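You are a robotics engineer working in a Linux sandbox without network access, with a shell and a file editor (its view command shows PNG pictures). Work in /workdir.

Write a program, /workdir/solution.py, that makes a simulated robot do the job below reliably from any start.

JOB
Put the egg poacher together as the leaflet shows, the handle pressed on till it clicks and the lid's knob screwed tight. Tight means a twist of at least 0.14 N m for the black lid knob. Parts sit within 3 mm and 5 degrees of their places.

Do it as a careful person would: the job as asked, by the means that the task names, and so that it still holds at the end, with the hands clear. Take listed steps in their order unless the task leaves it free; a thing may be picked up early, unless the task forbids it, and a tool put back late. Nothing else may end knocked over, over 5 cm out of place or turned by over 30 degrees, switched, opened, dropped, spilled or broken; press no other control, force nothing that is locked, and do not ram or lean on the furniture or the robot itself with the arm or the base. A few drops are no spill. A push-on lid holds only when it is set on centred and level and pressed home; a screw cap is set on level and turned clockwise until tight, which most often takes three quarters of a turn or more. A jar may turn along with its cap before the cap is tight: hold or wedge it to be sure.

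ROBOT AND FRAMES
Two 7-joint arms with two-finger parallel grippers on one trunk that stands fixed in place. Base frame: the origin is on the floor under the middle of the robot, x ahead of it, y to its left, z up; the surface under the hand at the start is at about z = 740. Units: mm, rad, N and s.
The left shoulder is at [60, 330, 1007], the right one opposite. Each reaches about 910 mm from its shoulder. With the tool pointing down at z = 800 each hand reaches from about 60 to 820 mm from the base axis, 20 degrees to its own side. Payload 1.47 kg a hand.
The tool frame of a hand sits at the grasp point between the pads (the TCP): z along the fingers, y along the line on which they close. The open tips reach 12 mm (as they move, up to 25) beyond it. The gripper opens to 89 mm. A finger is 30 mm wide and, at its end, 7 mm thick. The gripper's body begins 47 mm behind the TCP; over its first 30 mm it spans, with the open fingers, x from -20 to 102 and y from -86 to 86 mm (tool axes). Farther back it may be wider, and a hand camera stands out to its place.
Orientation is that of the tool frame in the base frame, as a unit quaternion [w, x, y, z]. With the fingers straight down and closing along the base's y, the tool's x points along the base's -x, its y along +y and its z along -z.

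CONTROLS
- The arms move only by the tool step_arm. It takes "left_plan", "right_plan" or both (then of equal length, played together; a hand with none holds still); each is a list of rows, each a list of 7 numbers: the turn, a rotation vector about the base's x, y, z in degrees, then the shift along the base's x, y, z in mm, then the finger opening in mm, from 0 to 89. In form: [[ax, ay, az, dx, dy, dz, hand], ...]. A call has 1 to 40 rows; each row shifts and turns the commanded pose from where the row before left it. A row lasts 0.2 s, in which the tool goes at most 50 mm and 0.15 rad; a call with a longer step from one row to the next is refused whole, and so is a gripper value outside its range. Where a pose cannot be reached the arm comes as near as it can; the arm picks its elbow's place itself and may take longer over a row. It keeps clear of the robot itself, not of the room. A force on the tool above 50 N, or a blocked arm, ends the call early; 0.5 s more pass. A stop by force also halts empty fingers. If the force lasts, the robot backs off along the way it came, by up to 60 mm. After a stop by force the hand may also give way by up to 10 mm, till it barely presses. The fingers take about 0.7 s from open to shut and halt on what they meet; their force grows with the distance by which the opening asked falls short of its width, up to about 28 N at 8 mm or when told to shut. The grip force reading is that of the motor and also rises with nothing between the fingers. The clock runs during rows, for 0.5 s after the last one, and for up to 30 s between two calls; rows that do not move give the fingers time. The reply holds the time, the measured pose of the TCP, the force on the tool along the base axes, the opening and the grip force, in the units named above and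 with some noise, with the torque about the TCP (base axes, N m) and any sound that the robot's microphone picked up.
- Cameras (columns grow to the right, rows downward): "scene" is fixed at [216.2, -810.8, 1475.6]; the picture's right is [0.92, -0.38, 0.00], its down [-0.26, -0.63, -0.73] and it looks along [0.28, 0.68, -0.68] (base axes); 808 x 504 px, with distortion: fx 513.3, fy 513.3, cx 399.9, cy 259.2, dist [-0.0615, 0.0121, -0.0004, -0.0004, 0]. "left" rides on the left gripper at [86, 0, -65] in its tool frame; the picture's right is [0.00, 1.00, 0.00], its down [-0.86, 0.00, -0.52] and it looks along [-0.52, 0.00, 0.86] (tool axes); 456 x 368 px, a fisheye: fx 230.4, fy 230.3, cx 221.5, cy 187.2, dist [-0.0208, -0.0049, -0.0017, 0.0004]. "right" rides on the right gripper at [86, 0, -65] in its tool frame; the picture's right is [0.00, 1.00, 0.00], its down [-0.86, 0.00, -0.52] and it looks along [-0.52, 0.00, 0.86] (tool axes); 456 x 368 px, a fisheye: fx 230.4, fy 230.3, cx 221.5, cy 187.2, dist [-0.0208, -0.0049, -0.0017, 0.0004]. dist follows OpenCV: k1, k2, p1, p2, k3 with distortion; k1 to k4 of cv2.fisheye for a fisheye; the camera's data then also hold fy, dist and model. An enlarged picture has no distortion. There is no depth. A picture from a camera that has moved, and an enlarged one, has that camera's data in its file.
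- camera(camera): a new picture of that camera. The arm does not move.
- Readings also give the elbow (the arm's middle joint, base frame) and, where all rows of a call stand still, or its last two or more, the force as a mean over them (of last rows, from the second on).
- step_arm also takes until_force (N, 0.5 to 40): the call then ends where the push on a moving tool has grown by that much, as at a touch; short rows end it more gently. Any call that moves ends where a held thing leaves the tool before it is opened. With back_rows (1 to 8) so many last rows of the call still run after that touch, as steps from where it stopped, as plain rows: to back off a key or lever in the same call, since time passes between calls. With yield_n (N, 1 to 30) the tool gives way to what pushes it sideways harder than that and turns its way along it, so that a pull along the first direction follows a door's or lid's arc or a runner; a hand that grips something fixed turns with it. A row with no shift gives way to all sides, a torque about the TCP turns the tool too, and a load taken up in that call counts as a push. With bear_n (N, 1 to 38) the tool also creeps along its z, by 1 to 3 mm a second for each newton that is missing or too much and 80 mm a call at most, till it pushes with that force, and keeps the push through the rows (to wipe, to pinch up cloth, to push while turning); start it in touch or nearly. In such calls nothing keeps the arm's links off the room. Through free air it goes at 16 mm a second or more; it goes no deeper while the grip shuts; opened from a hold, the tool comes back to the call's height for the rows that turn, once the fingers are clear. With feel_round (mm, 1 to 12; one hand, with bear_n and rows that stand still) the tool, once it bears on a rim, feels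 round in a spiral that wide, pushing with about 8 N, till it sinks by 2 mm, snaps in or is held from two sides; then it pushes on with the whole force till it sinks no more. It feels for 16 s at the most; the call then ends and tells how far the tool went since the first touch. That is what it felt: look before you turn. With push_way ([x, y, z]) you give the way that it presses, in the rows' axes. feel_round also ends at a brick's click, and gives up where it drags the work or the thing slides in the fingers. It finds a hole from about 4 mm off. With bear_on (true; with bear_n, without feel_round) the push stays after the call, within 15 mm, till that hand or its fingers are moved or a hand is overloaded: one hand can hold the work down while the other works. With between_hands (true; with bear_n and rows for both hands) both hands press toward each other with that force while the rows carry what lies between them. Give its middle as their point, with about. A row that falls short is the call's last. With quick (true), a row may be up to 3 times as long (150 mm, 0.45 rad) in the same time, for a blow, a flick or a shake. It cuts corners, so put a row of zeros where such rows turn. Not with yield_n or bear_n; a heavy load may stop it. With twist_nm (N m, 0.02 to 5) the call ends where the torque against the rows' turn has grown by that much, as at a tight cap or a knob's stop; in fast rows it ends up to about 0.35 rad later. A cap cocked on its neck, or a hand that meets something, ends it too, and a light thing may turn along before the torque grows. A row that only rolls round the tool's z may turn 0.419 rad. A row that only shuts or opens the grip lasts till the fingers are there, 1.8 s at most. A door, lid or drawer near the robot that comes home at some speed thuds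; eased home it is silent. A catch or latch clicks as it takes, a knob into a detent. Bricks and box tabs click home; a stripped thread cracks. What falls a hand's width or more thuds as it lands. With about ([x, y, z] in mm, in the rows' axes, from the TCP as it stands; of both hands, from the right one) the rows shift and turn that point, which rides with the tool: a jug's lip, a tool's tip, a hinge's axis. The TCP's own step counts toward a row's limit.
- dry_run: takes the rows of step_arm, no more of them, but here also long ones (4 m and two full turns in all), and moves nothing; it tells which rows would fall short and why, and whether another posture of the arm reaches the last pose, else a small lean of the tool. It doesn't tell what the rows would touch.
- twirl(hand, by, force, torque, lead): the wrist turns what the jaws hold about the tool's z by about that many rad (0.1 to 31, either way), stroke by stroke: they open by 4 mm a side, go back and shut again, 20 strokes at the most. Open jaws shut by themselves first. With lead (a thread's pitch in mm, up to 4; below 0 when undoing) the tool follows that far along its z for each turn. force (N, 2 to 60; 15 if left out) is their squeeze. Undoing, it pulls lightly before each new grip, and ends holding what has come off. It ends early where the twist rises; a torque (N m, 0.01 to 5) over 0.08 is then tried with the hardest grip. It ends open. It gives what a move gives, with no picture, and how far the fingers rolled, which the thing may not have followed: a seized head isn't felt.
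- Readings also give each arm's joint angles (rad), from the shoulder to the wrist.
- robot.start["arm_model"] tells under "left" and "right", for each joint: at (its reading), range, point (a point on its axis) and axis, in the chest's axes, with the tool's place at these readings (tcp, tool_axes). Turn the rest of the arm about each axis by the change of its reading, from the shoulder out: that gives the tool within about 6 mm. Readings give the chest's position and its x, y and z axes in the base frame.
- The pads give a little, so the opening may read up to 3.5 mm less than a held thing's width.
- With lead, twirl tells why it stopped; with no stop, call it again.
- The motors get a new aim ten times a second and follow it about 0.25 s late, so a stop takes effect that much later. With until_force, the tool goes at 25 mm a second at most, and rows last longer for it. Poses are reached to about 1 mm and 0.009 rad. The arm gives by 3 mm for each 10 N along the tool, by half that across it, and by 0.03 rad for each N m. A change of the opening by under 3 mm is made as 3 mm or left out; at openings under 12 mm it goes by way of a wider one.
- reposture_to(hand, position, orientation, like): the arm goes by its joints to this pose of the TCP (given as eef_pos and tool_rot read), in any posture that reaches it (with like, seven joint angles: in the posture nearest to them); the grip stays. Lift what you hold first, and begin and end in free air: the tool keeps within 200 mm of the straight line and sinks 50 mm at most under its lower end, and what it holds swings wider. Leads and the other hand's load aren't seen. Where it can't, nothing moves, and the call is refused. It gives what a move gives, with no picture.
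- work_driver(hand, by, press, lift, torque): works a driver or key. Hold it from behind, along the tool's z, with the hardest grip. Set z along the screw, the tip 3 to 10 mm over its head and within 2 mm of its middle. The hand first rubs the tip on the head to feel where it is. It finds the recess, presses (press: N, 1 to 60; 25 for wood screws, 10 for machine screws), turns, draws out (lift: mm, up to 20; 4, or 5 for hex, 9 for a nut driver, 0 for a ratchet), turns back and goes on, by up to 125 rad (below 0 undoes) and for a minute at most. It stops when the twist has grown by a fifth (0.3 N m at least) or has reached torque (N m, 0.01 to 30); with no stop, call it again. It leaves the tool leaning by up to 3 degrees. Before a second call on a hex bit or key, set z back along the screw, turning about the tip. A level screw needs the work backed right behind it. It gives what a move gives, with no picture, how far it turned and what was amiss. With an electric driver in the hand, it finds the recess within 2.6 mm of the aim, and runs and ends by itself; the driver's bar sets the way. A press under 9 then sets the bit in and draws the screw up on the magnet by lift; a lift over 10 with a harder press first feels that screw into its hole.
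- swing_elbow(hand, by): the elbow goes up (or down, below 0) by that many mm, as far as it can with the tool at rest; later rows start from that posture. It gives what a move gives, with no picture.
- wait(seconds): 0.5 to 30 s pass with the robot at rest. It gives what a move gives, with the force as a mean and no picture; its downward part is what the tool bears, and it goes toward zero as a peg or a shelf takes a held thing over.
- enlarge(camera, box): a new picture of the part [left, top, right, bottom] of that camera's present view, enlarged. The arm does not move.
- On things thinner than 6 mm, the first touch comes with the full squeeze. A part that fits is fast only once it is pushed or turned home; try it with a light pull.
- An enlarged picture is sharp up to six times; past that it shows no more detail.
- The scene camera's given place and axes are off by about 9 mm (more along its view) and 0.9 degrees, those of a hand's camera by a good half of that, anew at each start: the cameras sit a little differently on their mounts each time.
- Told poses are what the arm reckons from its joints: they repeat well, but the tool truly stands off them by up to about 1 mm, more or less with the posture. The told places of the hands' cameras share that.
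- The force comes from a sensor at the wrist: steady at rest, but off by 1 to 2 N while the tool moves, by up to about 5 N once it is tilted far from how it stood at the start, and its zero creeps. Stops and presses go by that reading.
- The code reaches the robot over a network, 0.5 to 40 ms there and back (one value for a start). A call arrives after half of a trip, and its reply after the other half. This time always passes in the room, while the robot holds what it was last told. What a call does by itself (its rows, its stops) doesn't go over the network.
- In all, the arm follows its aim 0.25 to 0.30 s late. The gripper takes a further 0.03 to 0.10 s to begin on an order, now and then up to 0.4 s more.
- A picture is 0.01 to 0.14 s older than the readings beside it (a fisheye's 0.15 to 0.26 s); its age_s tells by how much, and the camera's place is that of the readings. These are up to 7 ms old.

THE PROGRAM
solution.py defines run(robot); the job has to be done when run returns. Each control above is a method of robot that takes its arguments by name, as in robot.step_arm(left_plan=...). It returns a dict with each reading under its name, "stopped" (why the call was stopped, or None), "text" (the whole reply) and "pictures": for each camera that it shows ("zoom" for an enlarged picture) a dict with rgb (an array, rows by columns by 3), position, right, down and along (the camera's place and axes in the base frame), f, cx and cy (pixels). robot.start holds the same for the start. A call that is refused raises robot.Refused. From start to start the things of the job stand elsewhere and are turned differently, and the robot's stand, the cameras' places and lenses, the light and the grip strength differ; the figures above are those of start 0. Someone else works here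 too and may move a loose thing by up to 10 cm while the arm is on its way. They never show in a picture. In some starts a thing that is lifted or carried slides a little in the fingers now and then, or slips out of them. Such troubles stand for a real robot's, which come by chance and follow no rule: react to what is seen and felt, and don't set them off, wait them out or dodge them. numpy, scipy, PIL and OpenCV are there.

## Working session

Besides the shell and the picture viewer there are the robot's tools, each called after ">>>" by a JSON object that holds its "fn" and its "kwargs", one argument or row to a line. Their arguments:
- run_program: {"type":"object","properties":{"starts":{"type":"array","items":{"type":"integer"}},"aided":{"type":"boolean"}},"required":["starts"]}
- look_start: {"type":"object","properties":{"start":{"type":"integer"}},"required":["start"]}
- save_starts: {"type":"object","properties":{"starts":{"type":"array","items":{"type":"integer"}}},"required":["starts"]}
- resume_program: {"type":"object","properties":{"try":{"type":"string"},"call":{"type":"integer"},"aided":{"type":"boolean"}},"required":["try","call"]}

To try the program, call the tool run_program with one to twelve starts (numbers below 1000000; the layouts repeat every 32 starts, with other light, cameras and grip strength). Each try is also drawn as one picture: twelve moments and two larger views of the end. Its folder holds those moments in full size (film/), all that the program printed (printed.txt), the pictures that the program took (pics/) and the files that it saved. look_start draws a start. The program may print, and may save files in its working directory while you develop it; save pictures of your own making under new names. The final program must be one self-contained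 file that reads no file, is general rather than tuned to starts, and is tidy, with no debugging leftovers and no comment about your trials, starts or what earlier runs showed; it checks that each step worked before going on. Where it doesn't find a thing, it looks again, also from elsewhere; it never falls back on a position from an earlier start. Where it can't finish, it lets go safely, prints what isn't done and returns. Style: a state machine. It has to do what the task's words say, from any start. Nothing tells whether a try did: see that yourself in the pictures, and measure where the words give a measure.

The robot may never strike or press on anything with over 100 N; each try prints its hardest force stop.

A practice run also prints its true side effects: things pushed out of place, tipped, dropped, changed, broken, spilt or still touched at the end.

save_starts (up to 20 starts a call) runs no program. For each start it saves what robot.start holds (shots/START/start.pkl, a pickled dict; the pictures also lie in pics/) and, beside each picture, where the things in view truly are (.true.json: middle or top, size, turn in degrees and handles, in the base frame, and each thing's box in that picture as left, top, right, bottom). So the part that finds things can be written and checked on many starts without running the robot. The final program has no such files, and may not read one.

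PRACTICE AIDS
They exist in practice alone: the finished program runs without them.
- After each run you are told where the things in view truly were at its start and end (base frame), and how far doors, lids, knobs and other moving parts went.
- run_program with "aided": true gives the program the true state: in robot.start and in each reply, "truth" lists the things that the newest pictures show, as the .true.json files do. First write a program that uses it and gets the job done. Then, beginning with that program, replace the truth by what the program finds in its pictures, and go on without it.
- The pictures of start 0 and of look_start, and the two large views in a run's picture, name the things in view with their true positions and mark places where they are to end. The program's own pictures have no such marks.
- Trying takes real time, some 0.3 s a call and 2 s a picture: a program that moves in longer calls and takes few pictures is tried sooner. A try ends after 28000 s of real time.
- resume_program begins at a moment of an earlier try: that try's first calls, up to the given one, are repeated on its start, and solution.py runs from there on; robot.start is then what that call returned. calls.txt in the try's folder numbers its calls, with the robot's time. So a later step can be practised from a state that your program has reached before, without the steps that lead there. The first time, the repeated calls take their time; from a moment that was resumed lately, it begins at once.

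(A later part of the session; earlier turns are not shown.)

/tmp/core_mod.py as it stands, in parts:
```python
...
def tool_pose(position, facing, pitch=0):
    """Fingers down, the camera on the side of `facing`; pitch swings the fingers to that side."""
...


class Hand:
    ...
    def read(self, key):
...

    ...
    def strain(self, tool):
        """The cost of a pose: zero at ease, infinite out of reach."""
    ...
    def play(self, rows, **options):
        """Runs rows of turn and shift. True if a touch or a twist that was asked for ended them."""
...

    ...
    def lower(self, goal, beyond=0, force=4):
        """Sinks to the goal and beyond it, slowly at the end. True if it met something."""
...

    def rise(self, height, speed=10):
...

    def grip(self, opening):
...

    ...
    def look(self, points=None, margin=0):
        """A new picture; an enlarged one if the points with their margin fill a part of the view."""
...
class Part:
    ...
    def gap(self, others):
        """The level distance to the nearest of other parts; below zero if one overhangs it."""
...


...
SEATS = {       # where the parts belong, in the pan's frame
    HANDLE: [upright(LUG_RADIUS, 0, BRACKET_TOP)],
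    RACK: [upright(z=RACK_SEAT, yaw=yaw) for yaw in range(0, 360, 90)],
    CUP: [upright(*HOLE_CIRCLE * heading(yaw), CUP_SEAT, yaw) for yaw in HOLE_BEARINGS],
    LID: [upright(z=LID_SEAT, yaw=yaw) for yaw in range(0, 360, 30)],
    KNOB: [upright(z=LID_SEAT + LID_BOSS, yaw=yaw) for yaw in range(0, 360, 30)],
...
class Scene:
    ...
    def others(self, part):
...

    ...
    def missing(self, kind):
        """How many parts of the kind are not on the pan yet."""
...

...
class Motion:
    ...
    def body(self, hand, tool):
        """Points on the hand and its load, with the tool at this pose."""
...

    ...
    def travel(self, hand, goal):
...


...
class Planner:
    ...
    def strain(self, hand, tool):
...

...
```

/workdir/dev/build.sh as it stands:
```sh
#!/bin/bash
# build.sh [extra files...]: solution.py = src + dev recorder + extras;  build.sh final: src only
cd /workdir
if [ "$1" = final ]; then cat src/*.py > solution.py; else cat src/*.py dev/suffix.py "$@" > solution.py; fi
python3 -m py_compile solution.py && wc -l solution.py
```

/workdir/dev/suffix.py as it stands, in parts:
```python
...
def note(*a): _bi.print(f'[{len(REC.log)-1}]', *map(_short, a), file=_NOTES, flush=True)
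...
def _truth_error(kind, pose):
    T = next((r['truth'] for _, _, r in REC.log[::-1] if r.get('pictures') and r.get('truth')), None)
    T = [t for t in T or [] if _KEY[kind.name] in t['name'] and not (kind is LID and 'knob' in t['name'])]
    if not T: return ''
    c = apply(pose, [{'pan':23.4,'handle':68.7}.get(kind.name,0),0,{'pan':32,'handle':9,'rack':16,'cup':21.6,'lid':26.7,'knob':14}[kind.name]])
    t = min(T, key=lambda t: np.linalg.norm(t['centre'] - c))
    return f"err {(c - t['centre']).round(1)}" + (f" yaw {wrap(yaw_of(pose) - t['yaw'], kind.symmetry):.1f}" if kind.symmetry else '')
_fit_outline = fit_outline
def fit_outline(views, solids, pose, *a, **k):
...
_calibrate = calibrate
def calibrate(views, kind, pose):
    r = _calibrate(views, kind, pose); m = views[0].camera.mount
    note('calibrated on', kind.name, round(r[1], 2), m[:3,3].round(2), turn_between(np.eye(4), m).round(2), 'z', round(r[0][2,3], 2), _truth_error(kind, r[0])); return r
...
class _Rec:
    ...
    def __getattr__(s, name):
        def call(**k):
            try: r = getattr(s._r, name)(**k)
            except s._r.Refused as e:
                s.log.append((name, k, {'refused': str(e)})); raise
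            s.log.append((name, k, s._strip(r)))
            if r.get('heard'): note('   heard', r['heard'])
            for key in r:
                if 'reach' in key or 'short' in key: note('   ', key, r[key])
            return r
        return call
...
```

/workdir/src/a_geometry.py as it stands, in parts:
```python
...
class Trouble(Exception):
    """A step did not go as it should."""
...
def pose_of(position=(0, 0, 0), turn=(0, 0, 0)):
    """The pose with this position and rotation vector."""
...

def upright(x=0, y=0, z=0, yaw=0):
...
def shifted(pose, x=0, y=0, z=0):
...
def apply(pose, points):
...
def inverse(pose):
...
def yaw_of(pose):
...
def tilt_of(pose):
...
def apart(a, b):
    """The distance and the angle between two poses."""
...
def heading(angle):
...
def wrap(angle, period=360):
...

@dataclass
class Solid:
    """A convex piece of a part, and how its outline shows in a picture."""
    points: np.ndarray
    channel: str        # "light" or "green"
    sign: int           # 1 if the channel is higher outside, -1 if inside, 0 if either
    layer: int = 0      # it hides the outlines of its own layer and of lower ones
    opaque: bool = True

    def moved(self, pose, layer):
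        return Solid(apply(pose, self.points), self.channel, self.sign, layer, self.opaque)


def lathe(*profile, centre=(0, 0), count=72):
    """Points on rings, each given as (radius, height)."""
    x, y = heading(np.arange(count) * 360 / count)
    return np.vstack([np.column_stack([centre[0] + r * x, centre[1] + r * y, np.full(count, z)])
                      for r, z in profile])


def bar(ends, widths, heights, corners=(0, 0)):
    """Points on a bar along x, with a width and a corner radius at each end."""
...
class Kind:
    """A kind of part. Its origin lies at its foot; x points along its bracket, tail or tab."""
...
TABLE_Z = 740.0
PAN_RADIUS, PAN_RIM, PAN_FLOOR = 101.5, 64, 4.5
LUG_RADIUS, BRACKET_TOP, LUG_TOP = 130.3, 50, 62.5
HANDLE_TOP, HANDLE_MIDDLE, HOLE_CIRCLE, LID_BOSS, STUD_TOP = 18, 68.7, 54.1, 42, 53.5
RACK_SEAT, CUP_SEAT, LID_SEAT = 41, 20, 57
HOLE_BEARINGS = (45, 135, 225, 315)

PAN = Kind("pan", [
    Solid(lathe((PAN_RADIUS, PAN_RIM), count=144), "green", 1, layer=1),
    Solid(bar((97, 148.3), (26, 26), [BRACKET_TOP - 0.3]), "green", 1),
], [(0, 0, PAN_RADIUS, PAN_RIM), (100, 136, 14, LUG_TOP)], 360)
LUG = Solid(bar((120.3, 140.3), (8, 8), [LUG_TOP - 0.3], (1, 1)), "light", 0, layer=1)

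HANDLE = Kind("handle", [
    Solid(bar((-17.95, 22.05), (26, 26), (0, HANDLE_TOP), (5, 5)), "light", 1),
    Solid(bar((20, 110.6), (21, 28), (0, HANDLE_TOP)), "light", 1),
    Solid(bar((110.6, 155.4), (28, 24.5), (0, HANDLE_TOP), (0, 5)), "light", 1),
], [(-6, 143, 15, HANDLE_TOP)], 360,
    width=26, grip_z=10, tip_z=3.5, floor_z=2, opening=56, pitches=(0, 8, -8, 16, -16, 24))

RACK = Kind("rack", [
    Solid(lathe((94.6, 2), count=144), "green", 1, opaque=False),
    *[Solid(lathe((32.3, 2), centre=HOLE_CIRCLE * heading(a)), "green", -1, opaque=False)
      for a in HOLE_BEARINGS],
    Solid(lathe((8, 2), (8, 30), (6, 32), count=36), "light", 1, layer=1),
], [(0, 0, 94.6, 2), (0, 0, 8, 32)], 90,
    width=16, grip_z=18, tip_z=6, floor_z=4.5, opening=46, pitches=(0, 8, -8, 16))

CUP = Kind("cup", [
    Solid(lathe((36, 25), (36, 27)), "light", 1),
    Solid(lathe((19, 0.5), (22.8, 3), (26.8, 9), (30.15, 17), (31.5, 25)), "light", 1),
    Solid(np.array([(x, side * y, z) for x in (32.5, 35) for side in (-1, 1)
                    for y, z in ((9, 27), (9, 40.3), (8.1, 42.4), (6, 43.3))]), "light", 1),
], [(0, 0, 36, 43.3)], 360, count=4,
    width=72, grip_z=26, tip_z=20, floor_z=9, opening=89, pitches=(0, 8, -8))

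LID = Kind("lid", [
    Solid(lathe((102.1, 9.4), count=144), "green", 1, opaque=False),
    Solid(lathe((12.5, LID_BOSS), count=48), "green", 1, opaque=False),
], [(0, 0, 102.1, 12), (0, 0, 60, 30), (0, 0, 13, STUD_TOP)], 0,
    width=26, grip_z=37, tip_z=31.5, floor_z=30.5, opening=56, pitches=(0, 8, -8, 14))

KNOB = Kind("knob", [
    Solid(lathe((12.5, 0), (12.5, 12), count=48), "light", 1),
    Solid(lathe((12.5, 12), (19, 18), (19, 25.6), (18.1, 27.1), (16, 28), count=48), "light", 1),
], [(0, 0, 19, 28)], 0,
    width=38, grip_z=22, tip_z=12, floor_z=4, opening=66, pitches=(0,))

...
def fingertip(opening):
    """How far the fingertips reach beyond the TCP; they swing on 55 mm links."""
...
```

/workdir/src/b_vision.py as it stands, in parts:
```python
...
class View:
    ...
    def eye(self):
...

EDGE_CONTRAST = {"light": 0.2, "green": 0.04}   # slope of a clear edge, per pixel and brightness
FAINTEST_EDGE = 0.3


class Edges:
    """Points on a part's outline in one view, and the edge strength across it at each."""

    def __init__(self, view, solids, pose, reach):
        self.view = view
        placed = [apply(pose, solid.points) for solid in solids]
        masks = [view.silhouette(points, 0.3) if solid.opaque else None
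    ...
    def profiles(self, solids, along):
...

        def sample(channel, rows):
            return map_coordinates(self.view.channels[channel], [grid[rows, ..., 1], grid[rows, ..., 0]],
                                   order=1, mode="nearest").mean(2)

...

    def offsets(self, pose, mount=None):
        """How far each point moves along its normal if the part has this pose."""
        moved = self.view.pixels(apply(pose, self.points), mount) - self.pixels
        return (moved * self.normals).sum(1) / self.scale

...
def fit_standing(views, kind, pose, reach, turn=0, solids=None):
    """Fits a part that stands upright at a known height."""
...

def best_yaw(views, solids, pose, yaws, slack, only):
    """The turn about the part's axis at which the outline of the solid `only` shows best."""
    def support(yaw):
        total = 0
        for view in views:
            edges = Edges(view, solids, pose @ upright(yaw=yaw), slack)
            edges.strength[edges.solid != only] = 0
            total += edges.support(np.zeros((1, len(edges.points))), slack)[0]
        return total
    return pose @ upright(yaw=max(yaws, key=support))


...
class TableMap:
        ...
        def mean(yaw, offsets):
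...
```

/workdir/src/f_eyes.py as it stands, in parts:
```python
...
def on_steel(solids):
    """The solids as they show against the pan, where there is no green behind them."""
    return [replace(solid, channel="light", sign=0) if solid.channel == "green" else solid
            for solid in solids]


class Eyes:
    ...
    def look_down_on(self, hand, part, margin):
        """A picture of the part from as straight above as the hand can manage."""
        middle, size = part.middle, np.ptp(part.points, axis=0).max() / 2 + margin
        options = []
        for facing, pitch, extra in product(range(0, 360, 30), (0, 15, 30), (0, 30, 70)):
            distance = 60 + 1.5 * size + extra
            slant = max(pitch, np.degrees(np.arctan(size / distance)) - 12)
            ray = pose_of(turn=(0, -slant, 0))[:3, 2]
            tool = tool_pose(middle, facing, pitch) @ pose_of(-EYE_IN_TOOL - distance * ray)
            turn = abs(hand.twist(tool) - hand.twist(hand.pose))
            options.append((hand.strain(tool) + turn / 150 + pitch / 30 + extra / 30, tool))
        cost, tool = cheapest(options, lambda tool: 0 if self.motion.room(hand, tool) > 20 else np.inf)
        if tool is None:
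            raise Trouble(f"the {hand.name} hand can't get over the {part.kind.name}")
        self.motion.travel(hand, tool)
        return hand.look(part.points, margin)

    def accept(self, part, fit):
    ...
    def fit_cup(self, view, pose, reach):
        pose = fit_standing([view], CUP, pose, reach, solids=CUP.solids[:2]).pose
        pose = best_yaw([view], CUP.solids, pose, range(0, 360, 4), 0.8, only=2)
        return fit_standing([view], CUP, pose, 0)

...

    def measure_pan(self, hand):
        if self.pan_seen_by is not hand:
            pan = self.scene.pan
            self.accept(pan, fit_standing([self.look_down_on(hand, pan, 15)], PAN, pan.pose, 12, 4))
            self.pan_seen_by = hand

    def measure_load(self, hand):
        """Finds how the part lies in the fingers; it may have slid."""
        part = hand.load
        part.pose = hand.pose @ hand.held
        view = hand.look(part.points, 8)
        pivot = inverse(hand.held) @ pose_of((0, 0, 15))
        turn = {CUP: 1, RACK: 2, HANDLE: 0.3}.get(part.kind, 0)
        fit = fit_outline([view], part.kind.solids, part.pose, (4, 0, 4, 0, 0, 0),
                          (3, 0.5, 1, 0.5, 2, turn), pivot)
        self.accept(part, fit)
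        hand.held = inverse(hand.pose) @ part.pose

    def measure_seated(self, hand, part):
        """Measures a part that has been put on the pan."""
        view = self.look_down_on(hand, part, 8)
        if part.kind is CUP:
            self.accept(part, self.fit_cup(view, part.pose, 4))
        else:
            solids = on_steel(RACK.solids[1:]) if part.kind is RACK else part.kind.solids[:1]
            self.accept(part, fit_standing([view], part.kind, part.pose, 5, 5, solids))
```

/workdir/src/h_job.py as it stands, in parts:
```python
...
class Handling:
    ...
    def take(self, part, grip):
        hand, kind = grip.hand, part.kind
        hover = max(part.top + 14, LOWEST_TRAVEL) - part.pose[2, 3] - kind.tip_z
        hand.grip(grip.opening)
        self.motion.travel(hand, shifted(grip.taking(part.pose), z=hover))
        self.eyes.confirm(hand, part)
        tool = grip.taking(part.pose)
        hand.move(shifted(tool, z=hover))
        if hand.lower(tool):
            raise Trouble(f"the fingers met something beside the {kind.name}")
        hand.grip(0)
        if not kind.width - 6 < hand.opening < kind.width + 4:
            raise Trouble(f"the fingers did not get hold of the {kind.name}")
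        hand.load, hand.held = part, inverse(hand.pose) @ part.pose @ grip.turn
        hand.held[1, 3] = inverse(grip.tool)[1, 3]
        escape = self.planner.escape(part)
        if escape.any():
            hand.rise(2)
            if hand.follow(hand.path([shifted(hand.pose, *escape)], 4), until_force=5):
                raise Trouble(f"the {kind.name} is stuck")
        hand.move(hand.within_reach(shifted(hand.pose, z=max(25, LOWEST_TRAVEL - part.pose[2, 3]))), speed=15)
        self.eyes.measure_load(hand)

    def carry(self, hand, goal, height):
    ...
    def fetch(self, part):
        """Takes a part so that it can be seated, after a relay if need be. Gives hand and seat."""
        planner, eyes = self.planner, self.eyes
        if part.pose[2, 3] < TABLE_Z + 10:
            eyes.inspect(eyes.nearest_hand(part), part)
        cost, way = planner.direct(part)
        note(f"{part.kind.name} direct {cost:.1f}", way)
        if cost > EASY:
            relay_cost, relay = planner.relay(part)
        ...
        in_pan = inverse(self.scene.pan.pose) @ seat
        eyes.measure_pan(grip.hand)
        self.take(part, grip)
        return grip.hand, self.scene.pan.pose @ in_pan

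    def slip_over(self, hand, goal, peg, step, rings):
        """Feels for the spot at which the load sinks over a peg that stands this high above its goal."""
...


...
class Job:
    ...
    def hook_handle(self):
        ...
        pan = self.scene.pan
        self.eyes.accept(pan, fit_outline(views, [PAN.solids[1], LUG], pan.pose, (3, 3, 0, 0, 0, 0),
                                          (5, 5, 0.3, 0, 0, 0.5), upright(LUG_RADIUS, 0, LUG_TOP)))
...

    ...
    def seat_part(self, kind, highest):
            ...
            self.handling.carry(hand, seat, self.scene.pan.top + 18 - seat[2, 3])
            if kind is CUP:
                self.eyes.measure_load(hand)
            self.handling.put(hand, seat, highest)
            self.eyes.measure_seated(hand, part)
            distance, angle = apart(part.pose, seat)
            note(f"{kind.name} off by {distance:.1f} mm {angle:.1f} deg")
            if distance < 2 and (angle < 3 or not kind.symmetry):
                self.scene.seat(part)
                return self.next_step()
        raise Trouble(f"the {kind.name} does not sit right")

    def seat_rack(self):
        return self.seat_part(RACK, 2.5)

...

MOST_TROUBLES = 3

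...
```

View /tmp/m.png

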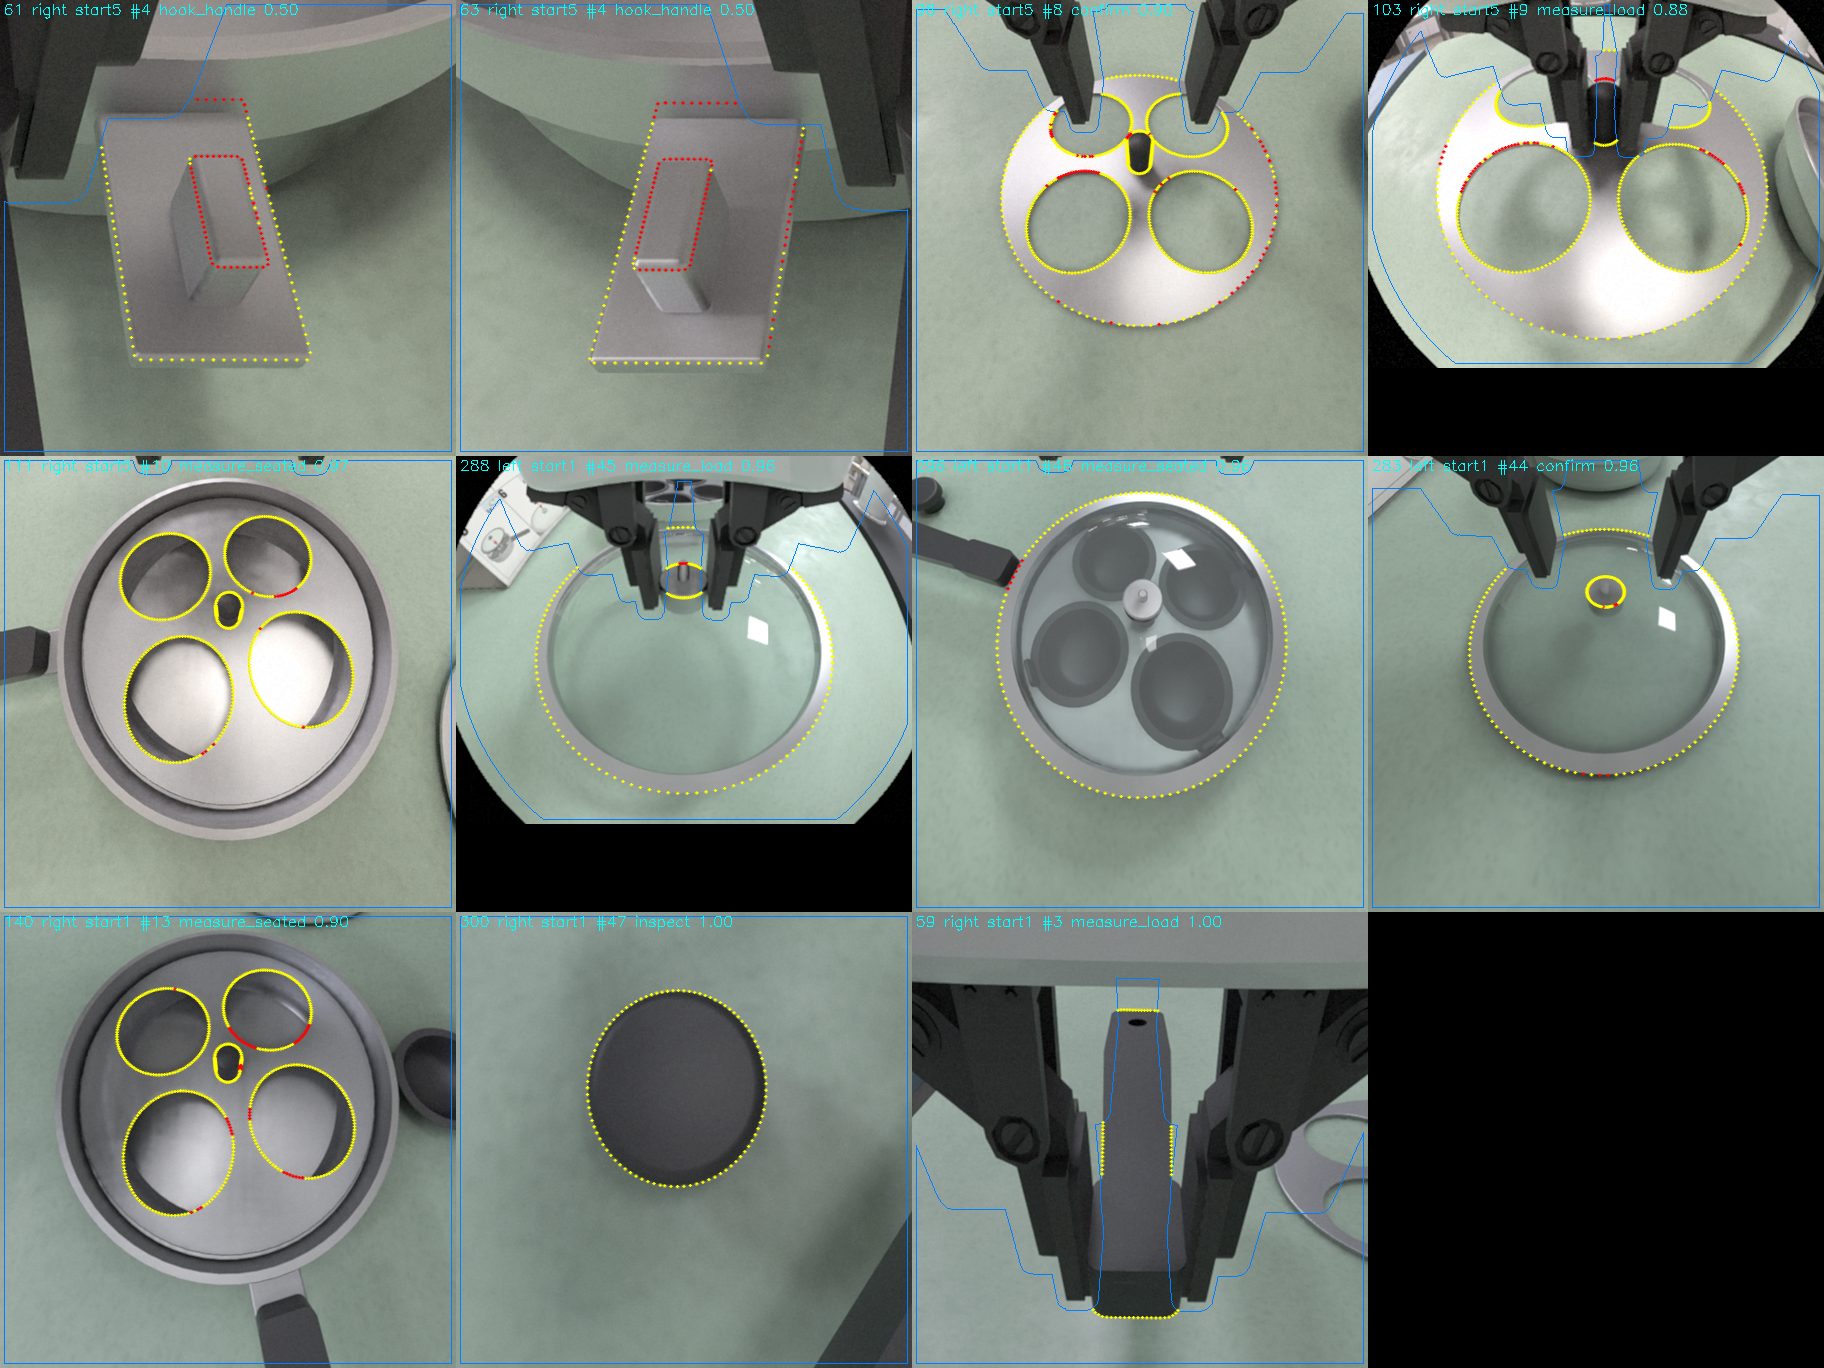

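```bash
cd /workdir && cat > dev/ed.py <<'EOF'
def edit(path, *pairs):
    path='/workdir/'+path; s=open(path).read()
    for a,b in zip(pairs[::2],pairs[1::2]):
        assert s.count(a)==1, (s.count(a), a)
        s=s.replace(a,b)
    open(path,'w').write(s)
def between(path, start, end, new):
    path='/workdir/'+path; s=open(path).read()
    assert s.count(start)==1, (s.count(start), start)
    i=s.index(start); j=s.index(end,i+1) if end else len(s)
    open(path,'w').write(s[:i]+new+s[j:])
EOF
cd dev && python3 - <<'EOF'
from ed import *
between('src/a_geometry.py','@dataclass\nclass Solid:','def lathe','''@dataclass
class Solid:
    """A convex piece of a part, and how its outline shows in a picture."""
    points: np.ndarray
    edge: str           # a key of EDGE_STRENGTH
    layer: int = 0      # it hides the outlines of its own layer and of lower ones
    opaque: bool = True

    def moved(self, pose, layer):
        return replace(self, points=apply(pose, self.points), layer=layer)


''')
between('src/a_geometry.py','PAN = Kind(','PARTS =','''PAN = Kind("pan", [
    Solid(lathe((PAN_RADIUS, PAN_RIM), count=144), "steel", layer=1),
    Solid(bar((100, 148.6), (26, 26), [BRACKET_TOP - 0.3]), "steel"),
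], [(0, 0, PAN_RADIUS, PAN_RIM), (100, 136, 14, LUG_TOP)], 360)

HANDLE = Kind("handle", [
    Solid(bar((-17.95, 22.05), (26, 26), (0, HANDLE_TOP), (5, 5)), "black"),
    Solid(bar((20, 110.6), (21, 28), (0, HANDLE_TOP)), "black"),
    Solid(bar((110.6, 155.4), (28, 24.5), (0, HANDLE_TOP), (0, 5)), "black"),
], [(-6, 143, 15, HANDLE_TOP)], 360,
    width=26, grip_z=10, tip_z=3.5, floor_z=2, opening=56, pitches=(0, 8, -8, 16, -16, 24))

RACK = Kind("rack", [
    Solid(lathe((94.6, 2), count=144), "steel", opaque=False),
    *[Solid(lathe((32.3, 2), centre=HOLE_CIRCLE * heading(a)), "hole", opaque=False) for a in HOLE_BEARINGS],
    Solid(lathe((8, 2), (8, 30), (6, 32), count=36), "dark", layer=1),
], [(0, 0, 94.6, 2), (0, 0, 8, 32)], 90,
    width=16, grip_z=18, tip_z=6, floor_z=4.5, opening=46, pitches=(0, 8, -8, 16))

CUP = Kind("cup", [
    Solid(lathe((36, 25), (36, 27)), "black"),
    Solid(lathe((19, 0.5), (22.8, 3), (26.8, 9), (30.15, 17), (31.5, 25)), "black"),
    Solid(lathe((30, 27)), "dark", layer=1, opaque=False),
    Solid(np.array([(x, side * y, z) for x in (32.5, 35) for side in (-1, 1)
                    for y, z in ((9, 27), (9, 40.3), (8.1, 42.4), (6, 43.3))]), "tab", layer=2),
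], [(0, 0, 36, 43.3)], 360, count=4,
    width=72, grip_z=26, tip_z=20, floor_z=9, opening=89, pitches=(0, 8, -8))

LID = Kind("lid", [
    Solid(lathe((102.1, 9.4), count=144), "steel", opaque=False),
    Solid(lathe((12.5, LID_BOSS), count=48), "steel", opaque=False),
], [(0, 0, 102.1, 12), (0, 0, 60, 30), (0, 0, 13, STUD_TOP)], 0,
    width=26, grip_z=37, tip_z=31.5, floor_z=30.5, opening=56, pitches=(0, 8, -8, 14))

KNOB = Kind("knob", [
    Solid(lathe((12.5, 0), (12.5, 12), count=48), "black"),
    Solid(lathe((12.5, 12), (19, 18), (19, 25.6), (18.1, 27.1), (16, 28), count=48), "black"),
], [(0, 0, 19, 28)], 0,
    width=38, grip_z=22, tip_z=12, floor_z=4, opening=66, pitches=(0,))

''')
edit('src/a_geometry.py','= 130.3, 50, 62.5','= 130, 50, 62.5')
edit('src/b_vision.py','''EDGE_CONTRAST = {"light": 0.2, "green": 0.04}   # slope of a clear edge, per pixel and brightness
''','''EDGE_CONTRAST = {"light": 0.2, "green": 0.04}   # slope of a clear edge, per pixel and brightness
EDGE_STRENGTH = {       # from the rise of both channels on the way out of a solid
    "steel": lambda light, green: green,
    "hole": lambda light, green: -green,
    "dark": lambda light, green: 1.5 * light,
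    "black": lambda light, green: light + green / 2,
    "tab": lambda light, green: 1.5 * abs(light) + green / 2,
    "any": lambda light, green: 1.5 * abs(light),
}
''')
between('src/b_vision.py','        def sample(channel, rows):','    def offsets(','''        samples = {name: map_coordinates(channel, [grid[..., 1], grid[..., 0]], order=1, mode="nearest").mean(2)
                   for name, channel in self.view.channels.items()}
        level = samples["light"].mean(1, keepdims=True) + 20
        light, green = (2 * gaussian_filter1d(samples[name], 2, axis=1, order=1) / level / contrast
                        for name, contrast in EDGE_CONTRAST.items())
        strength = np.zeros_like(light)
        for index, solid in enumerate(solids):
            rows = self.solid == index
            strength[rows] = EDGE_STRENGTH[solid.edge](light[rows], green[rows])
        return strength[:, 6:-6]

''')
between('src/b_vision.py','def best_yaw(','def calibrate','''def best_yaw(view, pose, hiders, solid):
    """The turn about the part's axis at which a solid shows best where it sticks out from others."""
    def support(yaw):
        edges = Edges(view, [*hiders, solid], pose @ upright(yaw=yaw), 0.8)
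        edges.strength[edges.solid < len(hiders)] = 0
        return edges.support(np.zeros((1, len(edges.points))), 0.8)[0]
    return pose @ upright(yaw=max(range(0, 360, 4), key=support))


''')
edit('src/f_eyes.py','''    return [replace(solid, channel="light", sign=0) if solid.channel == "green" else solid
            for solid in solids]''','''    return [replace(solid, edge="any") if solid.edge in ("steel", "hole") else solid for solid in solids]''',
'''        pose = fit_standing([view], CUP, pose, reach, solids=CUP.solids[:2]).pose
        pose = best_yaw([view], CUP.solids, pose, range(0, 360, 4), 0.8, only=2)
''','''        *body, tab = CUP.solids
        pose = fit_standing([view], CUP, pose, reach, solids=body).pose
        pose = best_yaw(view, pose, body[:1], replace(tab, edge="black", layer=0))
''')
between('src/f_eyes.py','    def measure_pan(','    def measure_seated','''    def measure_pan(self, hand):
        if self.pan_seen_by is not hand:
            pan, solids = self.scene.pan, PAN.solids
            if not self.scene.missing(HANDLE):
                solids = solids[:1] + [solid.moved(SEATS[HANDLE][0], 0) for solid in HANDLE.solids]
            view = self.look_down_on(hand, pan, 15)
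            self.accept(pan, fit_standing([hand.look()], PAN, pan.pose, 12, 4, solids))
            self.pan_seen_by = hand

    def measure_load(self, hand):
        """Finds how the part lies in the fingers; it may have slid."""
        part = hand.load
        part.pose = hand.pose @ hand.held
        view = hand.look(part.points, 8)
        solids = part.kind.solids if part.gap([self.scene.pan]) > -20 else on_steel(part.kind.solids)
        pivot = inverse(hand.held) @ pose_of((0, 0, 15))
        turn = {CUP: 12, RACK: 12}.get(part.kind, 0)
        fit = fit_outline([view], solids, part.pose, (5, 0, 5, 0, 0, turn),
                          (3, 0.5, 1, 0.5, 2, turn or 0.3 * bool(part.kind.symmetry)), pivot)
        self.accept(part, fit)
        hand.held = inverse(hand.pose) @ part.pose

''')
edit('src/f_eyes.py','''            view = self.look_down_on(hand, pan, 15)
            self.accept(pan, fit_standing([hand.look()], PAN, pan.pose, 12, 4, solids))''','''            view = self.look_down_on(hand, Part(replace(PAN, solids=solids), pan.pose), 15)
            self.accept(pan, fit_standing([view], PAN, pan.pose, 12, 4, solids))''',
'''            distance = 60 + 1.5 * size + extra
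''','''            distance = min(60 + 1.5 * size, 260) + extra
''')
edit('src/h_job.py','''fit_outline(views, [PAN.solids[1], LUG], pan.pose''','''fit_outline(views, [PAN.solids[0].moved(np.eye(4), 1), PAN.solids[1]], pan.pose''',
'''        eyes.measure_pan(grip.hand)
''','''        if part.kind is not KNOB:
            eyes.measure_pan(grip.hand)
''','''            if kind is CUP:
                self.eyes.measure_load(hand)
''','''            self.eyes.measure_load(hand)
''','MOST_TROUBLES = 3','MOST_TROUBLES = 6',
'''            note(f"{kind.name} off by {distance:.1f} mm {angle:.1f} deg")
''','''            note(f"{kind.name} off by {distance:.1f} mm {angle:.1f} deg")
            for _ in range(4):
                if kind is CUP and distance < 2.5 and angle >= 3:
                    self.handling.turn_cup(hand, part, seat)
                    self.eyes.measure_seated(hand, part)
                    distance, angle = apart(part.pose, seat)
                    note(f"{kind.name} turned, off by {distance:.1f} mm {angle:.1f} deg")
''','distance < 2 and (angle','distance < 2.5 and (angle',
'''    def slip_over(''','''    def turn_cup(self, hand, cup, seat):
        """Turns a cup in its hole. The fingers feel the rack, then just catch the flange above it."""
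        error = np.clip(wrap(yaw_of(cup.pose) - yaw_of(seat)), -24, 24)
        spot = (*cup.pose[:2, 3], TABLE_Z + RACK_SEAT + 2 + fingertip(80))
        tool = min((tool_pose(spot, yaw_of(seat) + error / 2 + facing, pitch)
                    for facing, pitch in product((0, 180), CUP.pitches)), key=lambda tool: hand.strain(tool) + tilt_of(tool))
        hand.grip(80)
        self.motion.travel(hand, shifted(tool, z=40))
        if not hand.lower(tool, beyond=4) or hand.pose[2, 3] > tool[2, 3] + 3.5:
            raise Trouble("the fingers did not get down beside the cup")
        hand.rise(fingertip(CUP.width) - fingertip(80) + 0.8)
        hand.grip(CUP.width - 4)
        hand.play([[0, 0, -error / 4, 0, 0, 0]] * 4)
        hand.grip(80)
        hand.rise(40)

    def slip_over(''')
edit('dev/suffix.py',"""if kind.symmetry else '')""","""if kind.symmetry else '') + (f" tilt {t['tilt']}/{tilt_of(pose):.0f}" if t['tilt'] or tilt_of(pose) > 1.5 else '')""",
"""            for key in r:
                if 'reach' in key or 'short' in key: note('   ', key, r[key])
""","""            for key in r:
                if ('reach' in key or 'short' in key) and name != 'swing_elbow': note('   ', key, r[key])
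""","""                if ('reach'""","""                if ('reach'""")
edit('dev/suffix.py',"""            if r.get('heard'): note""","""            if r.get('stopped') and 'asked' not in r['stopped']: note('   stop', r['stopped'])
            if r.get('heard'): note""")
EOF
cd .. && dev/build.sh
```

```text
1753 solution.py
```

>>> {"fn": "run_program", "kwargs": {
  "starts": [0,2,3,4,6,7,8,9],
  "aided": true
}}

```text
start 0: the program ran to its end; ended at 303 s after 143 calls; force stops 0; side effects: none; picture: runs/019_start0/film.png
truly, at the start (base frame, mm): steel poaching pan middle [614.0, -53.0, 772.0], turned -51.0 degrees; cup rack middle [564.0, -221.0, 756.0], turned -50.0 degrees; black poaching cup middle [714.0, 110.0, 761.0], turned -56.0 degrees; black poaching cup middle [718.0, 261.0, 761.0], turned 68.0 degrees; black poaching cup middle [643.0, 393.0, 761.0], turned 9.0 degrees; black poaching cup middle [462.0, 410.0, 761.0], turned -142.0 degrees; glass poacher lid middle [510.0, 212.0, 766.0], turned -93.0 degrees; black lid knob middle [640.0, -413.0, 754.0], turned 78.0 degrees; clip-on pan handle middle [517.0, -510.0, 749.0], turned 148.0 degrees
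truly, at the end (base frame, mm): steel poaching pan middle [614.0, -53.0, 772.0], turned -51.0 degrees; cup rack middle [564.0, -221.0, 756.0], turned -50.0 degrees; black poaching cup middle [714.0, 110.0, 761.0], turned -56.0 degrees; black poaching cup middle [718.0, 261.0, 761.0], turned 68.0 degrees; black poaching cup middle [643.0, 393.0, 761.0], turned 9.0 degrees; black poaching cup middle [462.0, 410.0, 761.0], turned -142.0 degrees; glass poacher lid middle [510.0, 212.0, 766.0], turned -93.0 degrees; black lid knob middle [640.0, -413.0, 754.0], turned 78.0 degrees; clip-on pan handle middle [517.0, -510.0, 749.0], turned 148.0 degrees
[43] HOOK_HANDLE: no handle is found
[60] HOOK_HANDLE: no handle is found
[80] HOOK_HANDLE: the right hand can't get over the handle
[101] HOOK_HANDLE: no handle is found
[121] HOOK_HANDLE: no handle is found
[142] HOOK_HANDLE: the right hand can't get over the handle
[143] end; cpu 23

start 2: the program ran to its end; ended at 296 s after 150 calls; force stops 0; side effects: ep rack is still touched; picture: runs/019_start2/film.png
truly, at the start (base frame, mm): steel poaching pan middle [596.0, -97.0, 772.0], turned -48.0 degrees; cup rack middle [511.0, -346.0, 756.0], turned -81.0 degrees; black poaching cup middle [739.0, 131.0, 761.0], turned -132.0 degrees; black poaching cup middle [712.0, 277.0, 761.0], turned 46.0 degrees; black poaching cup middle [573.0, 448.0, 761.0], turned -60.0 degrees; black poaching cup middle [473.0, 329.0, 761.0], turned 79.0 degrees; glass poacher lid middle [565.0, 155.0, 766.0], turned -90.0 degrees; black lid knob middle [726.0, -357.0, 754.0], turned 40.0 degrees; clip-on pan handle middle [753.0, -486.0, 749.0], turned 53.0 degrees
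truly, at the end (base frame, mm): steel poaching pan middle [596.0, -97.0, 772.0], turned -47.0 degrees; cup rack middle [300.0, -340.0, 986.0], turned -94.0 degrees; black poaching cup middle [739.0, 131.0, 761.0], turned -132.0 degrees; black poaching cup middle [712.0, 277.0, 761.0], turned 46.0 degrees; black poaching cup middle [573.0, 448.0, 761.0], turned -60.0 degrees; black poaching cup middle [473.0, 329.0, 761.0], turned 79.0 degrees; glass poacher lid middle [565.0, 155.0, 766.0], turned -90.0 degrees; black lid knob middle [726.0, -357.0, 754.0], turned 40.0 degrees; clip-on pan handle middle [715.0, -226.0, 799.0], turned -47.0 degrees
[59] HOOK_HANDLE: stopped in row 7 (right hand): the held thing left the tool; the commanded pose is now the measured one
[136] SEAT_RACK: the rack is not where it was expected
[140] RECOVER: the rack is not where it was expected
[143] RECOVER: the rack is not where it was expected
[146] RECOVER: the rack is not where it was expected
[149] RECOVER: the rack is not where it was expected
[150] end; cpu 20

start 3: the program ran to its end; ended at 342 s after 165 calls; force stops 0; side effects: none; picture: runs/019_start3/film.png
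truly, at the start (base frame, mm): steel poaching pan middle [580.0, -62.0, 772.0], turned -50.0 degrees; cup rack middle [448.0, -264.0, 756.0], turned -100.0 degrees; black poaching cup middle [653.0, 136.0, 761.0], turned -16.0 degrees; black poaching cup middle [635.0, 299.0, 761.0], turned -118.0 degrees; black poaching cup middle [698.0, 419.0, 761.0], turned -49.0 degrees; black poaching cup middle [512.0, 476.0, 761.0], turned -112.0 degrees; glass poacher lid middle [446.0, 274.0, 766.0], turned -4.0 degrees; black lid knob middle [745.0, -267.0, 754.0], turned 35.0 degrees; clip-on pan handle middle [524.0, -469.0, 749.0], turned -159.0 degrees
truly, at the end (base frame, mm): steel poaching pan middle [580.0, -62.0, 772.0], turned -50.0 degrees; cup rack middle [448.0, -264.0, 756.0], turned -100.0 degrees; black poaching cup middle [653.0, 136.0, 761.0], turned -16.0 degrees; black poaching cup middle [635.0, 299.0, 761.0], turned -118.0 degrees; black poaching cup middle [698.0, 419.0, 761.0], turned -49.0 degrees; black poaching cup middle [512.0, 476.0, 761.0], turned -112.0 degrees; glass poacher lid middle [446.0, 274.0, 766.0], turned -4.0 degrees; black lid knob middle [400.0, -31.0, 754.0], turned 65.0 degrees; clip-on pan handle middle [524.0, -469.0, 749.0], turned -159.0 degrees
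[66] HOOK_HANDLE: no handle is found
[84] HOOK_HANDLE: no handle is found
[104] HOOK_HANDLE: no handle is found
[124] HOOK_HANDLE: no handle is found
[144] HOOK_HANDLE: no handle is found
[164] HOOK_HANDLE: no handle is found
[165] end; cpu 24

start 4: the program ran to its end; ended at 605 s after 323 calls; force stops 1, the hardest at 50 N; side effects: ep cup1 is still touched; picture: runs/019_start4/film.png
truly, at the start (base frame, mm): steel poaching pan middle [596.0, -47.0, 772.0], turned -48.0 degrees; cup rack middle [669.0, -316.0, 756.0], turned -96.0 degrees; black poaching cup middle [737.0, -10.0, 761.0], turned -9.0 degrees; black poaching cup middle [680.0, 217.0, 761.0], turned 12.0 degrees; black poaching cup middle [637.0, 495.0, 761.0], turned 55.0 degrees; black poaching cup middle [518.0, 408.0, 761.0], turned -3.0 degrees; glass poacher lid middle [483.0, 233.0, 766.0], turned -98.0 degrees; black lid knob middle [792.0, -149.0, 754.0], turned 65.0 degrees; clip-on pan handle middle [433.0, -504.0, 749.0], turned 154.0 degrees
truly, at the end (base frame, mm): steel poaching pan middle [621.0, -41.0, 772.0], turned -44.0 degrees; cup rack middle [606.0, -25.0, 797.0], turned -43.0 degrees; black poaching cup middle [737.0, -10.0, 761.0], turned -9.0 degrees; black poaching cup middle [300.0, 340.0, 994.0], turned 3.0 degrees; black poaching cup middle [605.0, 29.0, 781.0], turned 92.0 degrees; black poaching cup middle [609.0, -80.0, 781.0], turned -90.0 degrees; glass poacher lid middle [483.0, 233.0, 766.0], turned -98.0 degrees; black lid knob middle [792.0, -149.0, 754.0], turned 65.0 degrees; clip-on pan handle middle [747.0, -163.0, 799.0], turned -44.0 degrees
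[46] HOOK_HANDLE: no handle is found
[64] HOOK_HANDLE: no handle is found
[172] SEAT_CUP: the cup is not where it was expected
[259] SEAT_CUP: stopped in row 1 (right hand): the force on the tool passed its limit at 50 N (the readings are from after the stop); the commanded pose is now the measured one
[319] SEAT_CUP: the cup did not come to rest at its place
[322] RECOVER: the cup is not where it was expected
[323] end; cpu 29

start 6: the program ran to its end; ended at 300 s after 143 calls; force stops 0; side effects: none; picture: runs/019_start6/film.png
truly, at the start (base frame, mm): steel poaching pan middle [596.0, -47.0, 772.0], turned -48.0 degrees; cup rack middle [437.0, -198.0, 756.0], turned -57.0 degrees; black poaching cup middle [700.0, 179.0, 761.0], turned -85.0 degrees; black poaching cup middle [672.0, 295.0, 761.0], turned 112.0 degrees; black poaching cup middle [801.0, 394.0, 761.0], turned -15.0 degrees; black poaching cup middle [623.0, 407.0, 761.0], turned 36.0 degrees; glass poacher lid middle [494.0, 221.0, 766.0], turned -97.0 degrees; black lid knob middle [700.0, -253.0, 754.0], turned 48.0 degrees; clip-on pan handle middle [450.0, -418.0, 749.0], turned 179.0 degrees
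truly, at the end (base frame, mm): steel poaching pan middle [596.0, -47.0, 772.0], turned -48.0 degrees; cup rack middle [437.0, -198.0, 756.0], turned -57.0 degrees; black poaching cup middle [700.0, 179.0, 761.0], turned -85.0 degrees; black poaching cup middle [672.0, 295.0, 761.0], turned 112.0 degrees; black poaching cup middle [801.0, 394.0, 761.0], turned -15.0 degrees; black poaching cup middle [623.0, 407.0, 761.0], turned 36.0 degrees; glass poacher lid middle [494.0, 221.0, 766.0], turned -97.0 degrees; black lid knob middle [700.0, -253.0, 754.0], turned 48.0 degrees; clip-on pan handle middle [450.0, -418.0, 749.0], turned 179.0 degrees
[45] HOOK_HANDLE: the right hand can't get over the handle
[62] HOOK_HANDLE: no handle is found
[82] HOOK_HANDLE: the right hand can't get over the handle
[102] HOOK_HANDLE: no handle is found
[122] HOOK_HANDLE: no handle is found
[142] HOOK_HANDLE: no handle is found
[143] end; cpu 23

start 7: the program ran to its end; ended at 558 s after 297 calls; force stops 0; side effects: none; picture: runs/019_start7/film.png
truly, at the start (base frame, mm): steel poaching pan middle [596.0, -97.0, 772.0], turned -48.0 degrees; cup rack middle [475.0, -300.0, 756.0], turned -55.0 degrees; black poaching cup middle [711.0, 5.0, 761.0], turned -13.0 degrees; black poaching cup middle [797.0, 220.0, 761.0], turned 27.0 degrees; black poaching cup middle [695.0, 395.0, 761.0], turned -81.0 degrees; black poaching cup middle [487.0, 411.0, 761.0], turned -58.0 degrees; glass poacher lid middle [539.0, 181.0, 766.0], turned -103.0 degrees; black lid knob middle [769.0, -382.0, 754.0], turned 40.0 degrees; clip-on pan handle middle [678.0, -477.0, 749.0], turned -72.0 degrees
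truly, at the end (base frame, mm): steel poaching pan middle [596.0, -97.0, 772.0], turned -47.0 degrees; cup rack middle [581.0, -81.0, 797.0], turned -47.0 degrees; black poaching cup middle [580.0, -135.0, 781.0], turned -91.0 degrees; black poaching cup middle [635.0, -82.0, 781.0], turned 1.0 degrees; black poaching cup middle [583.0, -28.0, 781.0], turned 88.0 degrees; black poaching cup middle [528.0, -79.0, 781.0], turned -179.0 degrees; glass poacher lid middle [400.0, 89.0, 766.0], turned -102.0 degrees; black lid knob middle [769.0, -382.0, 754.0], turned 40.0 degrees; clip-on pan handle middle [715.0, -226.0, 799.0], turned -47.0 degrees
[238] SEAT_LID: the lid is not where it was expected
[269] SEAT_LID: the lid is not where it was expected
[296] SEAT_LID: no lid is found
[297] SURVEY: no free way for the left hand
[297] SURVEY: no free way for the left hand
[297] SURVEY: no free way for the left hand
[297] end; cpu 24

start 8: the program ran to its end; ended at 629 s after 333 calls; force stops 0; side effects: none; picture: runs/019_start8/film.png
truly, at the start (base frame, mm): steel poaching pan middle [594.0, -59.0, 772.0], turned -48.0 degrees; cup rack middle [574.0, -243.0, 756.0], turned -42.0 degrees; black poaching cup middle [728.0, 132.0, 761.0], turned -31.0 degrees; black poaching cup middle [703.0, 297.0, 761.0], turned -16.0 degrees; black poaching cup middle [818.0, 366.0, 761.0], turned -176.0 degrees; black poaching cup middle [466.0, 389.0, 761.0], turned 142.0 degrees; glass poacher lid middle [536.0, 215.0, 766.0], turned -88.0 degrees; black lid knob middle [852.0, -270.0, 754.0], turned -53.0 degrees; clip-on pan handle middle [574.0, -430.0, 749.0], turned -13.0 degrees
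truly, at the end (base frame, mm): steel poaching pan middle [594.0, -73.0, 772.0], turned -49.0 degrees; cup rack middle [579.0, -55.0, 797.0], turned -51.0 degrees; black poaching cup middle [632.0, -59.0, 781.0], turned -4.0 degrees; black poaching cup middle [574.0, -111.0, 781.0], turned -96.0 degrees; black poaching cup middle [526.0, -51.0, 781.0], turned 177.0 degrees; black poaching cup middle [583.0, -1.0, 781.0], turned 85.0 degrees; glass poacher lid middle [536.0, 215.0, 766.0], turned -88.0 degrees; black lid knob middle [852.0, -270.0, 754.0], turned -53.0 degrees; clip-on pan handle middle [709.0, -205.0, 799.0], turned -49.0 degrees
[191] SEAT_CUP: the fingers did not get hold of the cup
[253] SEAT_CUP: no cup is found
[271] SEAT_CUP: no cup is found
[292] SEAT_CUP: no cup is found
[312] SEAT_CUP: no cup is found
[332] SEAT_CUP: no cup is found
[333] end; cpu 28

start 9: the program ran to its end; ended at 715 s after 384 calls; force stops 0; side effects: pressed on wallx- with the arm or base; picture: runs/019_start9/film.png
truly, at the start (base frame, mm): steel poaching pan middle [661.0, -107.0, 772.0], turned -51.0 degrees; cup rack middle [562.0, -305.0, 756.0], turned -87.0 degrees; black poaching cup middle [765.0, 84.0, 761.0], turned -55.0 degrees; black poaching cup middle [854.0, 218.0, 761.0], turned 95.0 degrees; black poaching cup middle [737.0, 413.0, 761.0], turned -49.0 degrees; black poaching cup middle [539.0, 389.0, 761.0], turned 41.0 degrees; glass poacher lid middle [598.0, 181.0, 766.0], turned -81.0 degrees; black lid knob middle [739.0, -441.0, 754.0], turned 81.0 degrees; clip-on pan handle middle [561.0, -514.0, 749.0], turned -13.0 degrees
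truly, at the end (base frame, mm): steel poaching pan middle [661.0, -106.0, 772.0], turned -50.0 degrees; cup rack middle [647.0, -88.0, 797.0], turned -50.0 degrees; black poaching cup middle [642.0, -141.0, 781.0], turned -94.0 degrees; black poaching cup middle [699.0, -93.0, 781.0], turned -4.0 degrees; black poaching cup middle [594.0, -84.0, 781.0], turned 175.0 degrees; black poaching cup middle [653.0, -36.0, 781.0], turned 85.0 degrees; glass poacher lid middle [647.0, -88.0, 823.0], turned -111.0 degrees; black lid knob middle [647.0, -88.0, 853.0], turned 110.0 degrees; clip-on pan handle middle [773.0, -241.0, 799.0], turned -50.0 degrees
[14] SURVEY: stopped in row 10 (left hand): the arm was blocked (forearm on something outside); the commanded pose is now the measured one
[25] SURVEY: stopped in row 10 (left hand): the arm was blocked (forearm on something outside); the commanded pose is now the measured one
[244] SEAT_CUP: stopped in row 13 (left hand): the arm was blocked (forearm on something outside); the commanded pose is now the measured one
[268] SEAT_CUP: the cup is not where it was expected
[384] end; cpu 24
```

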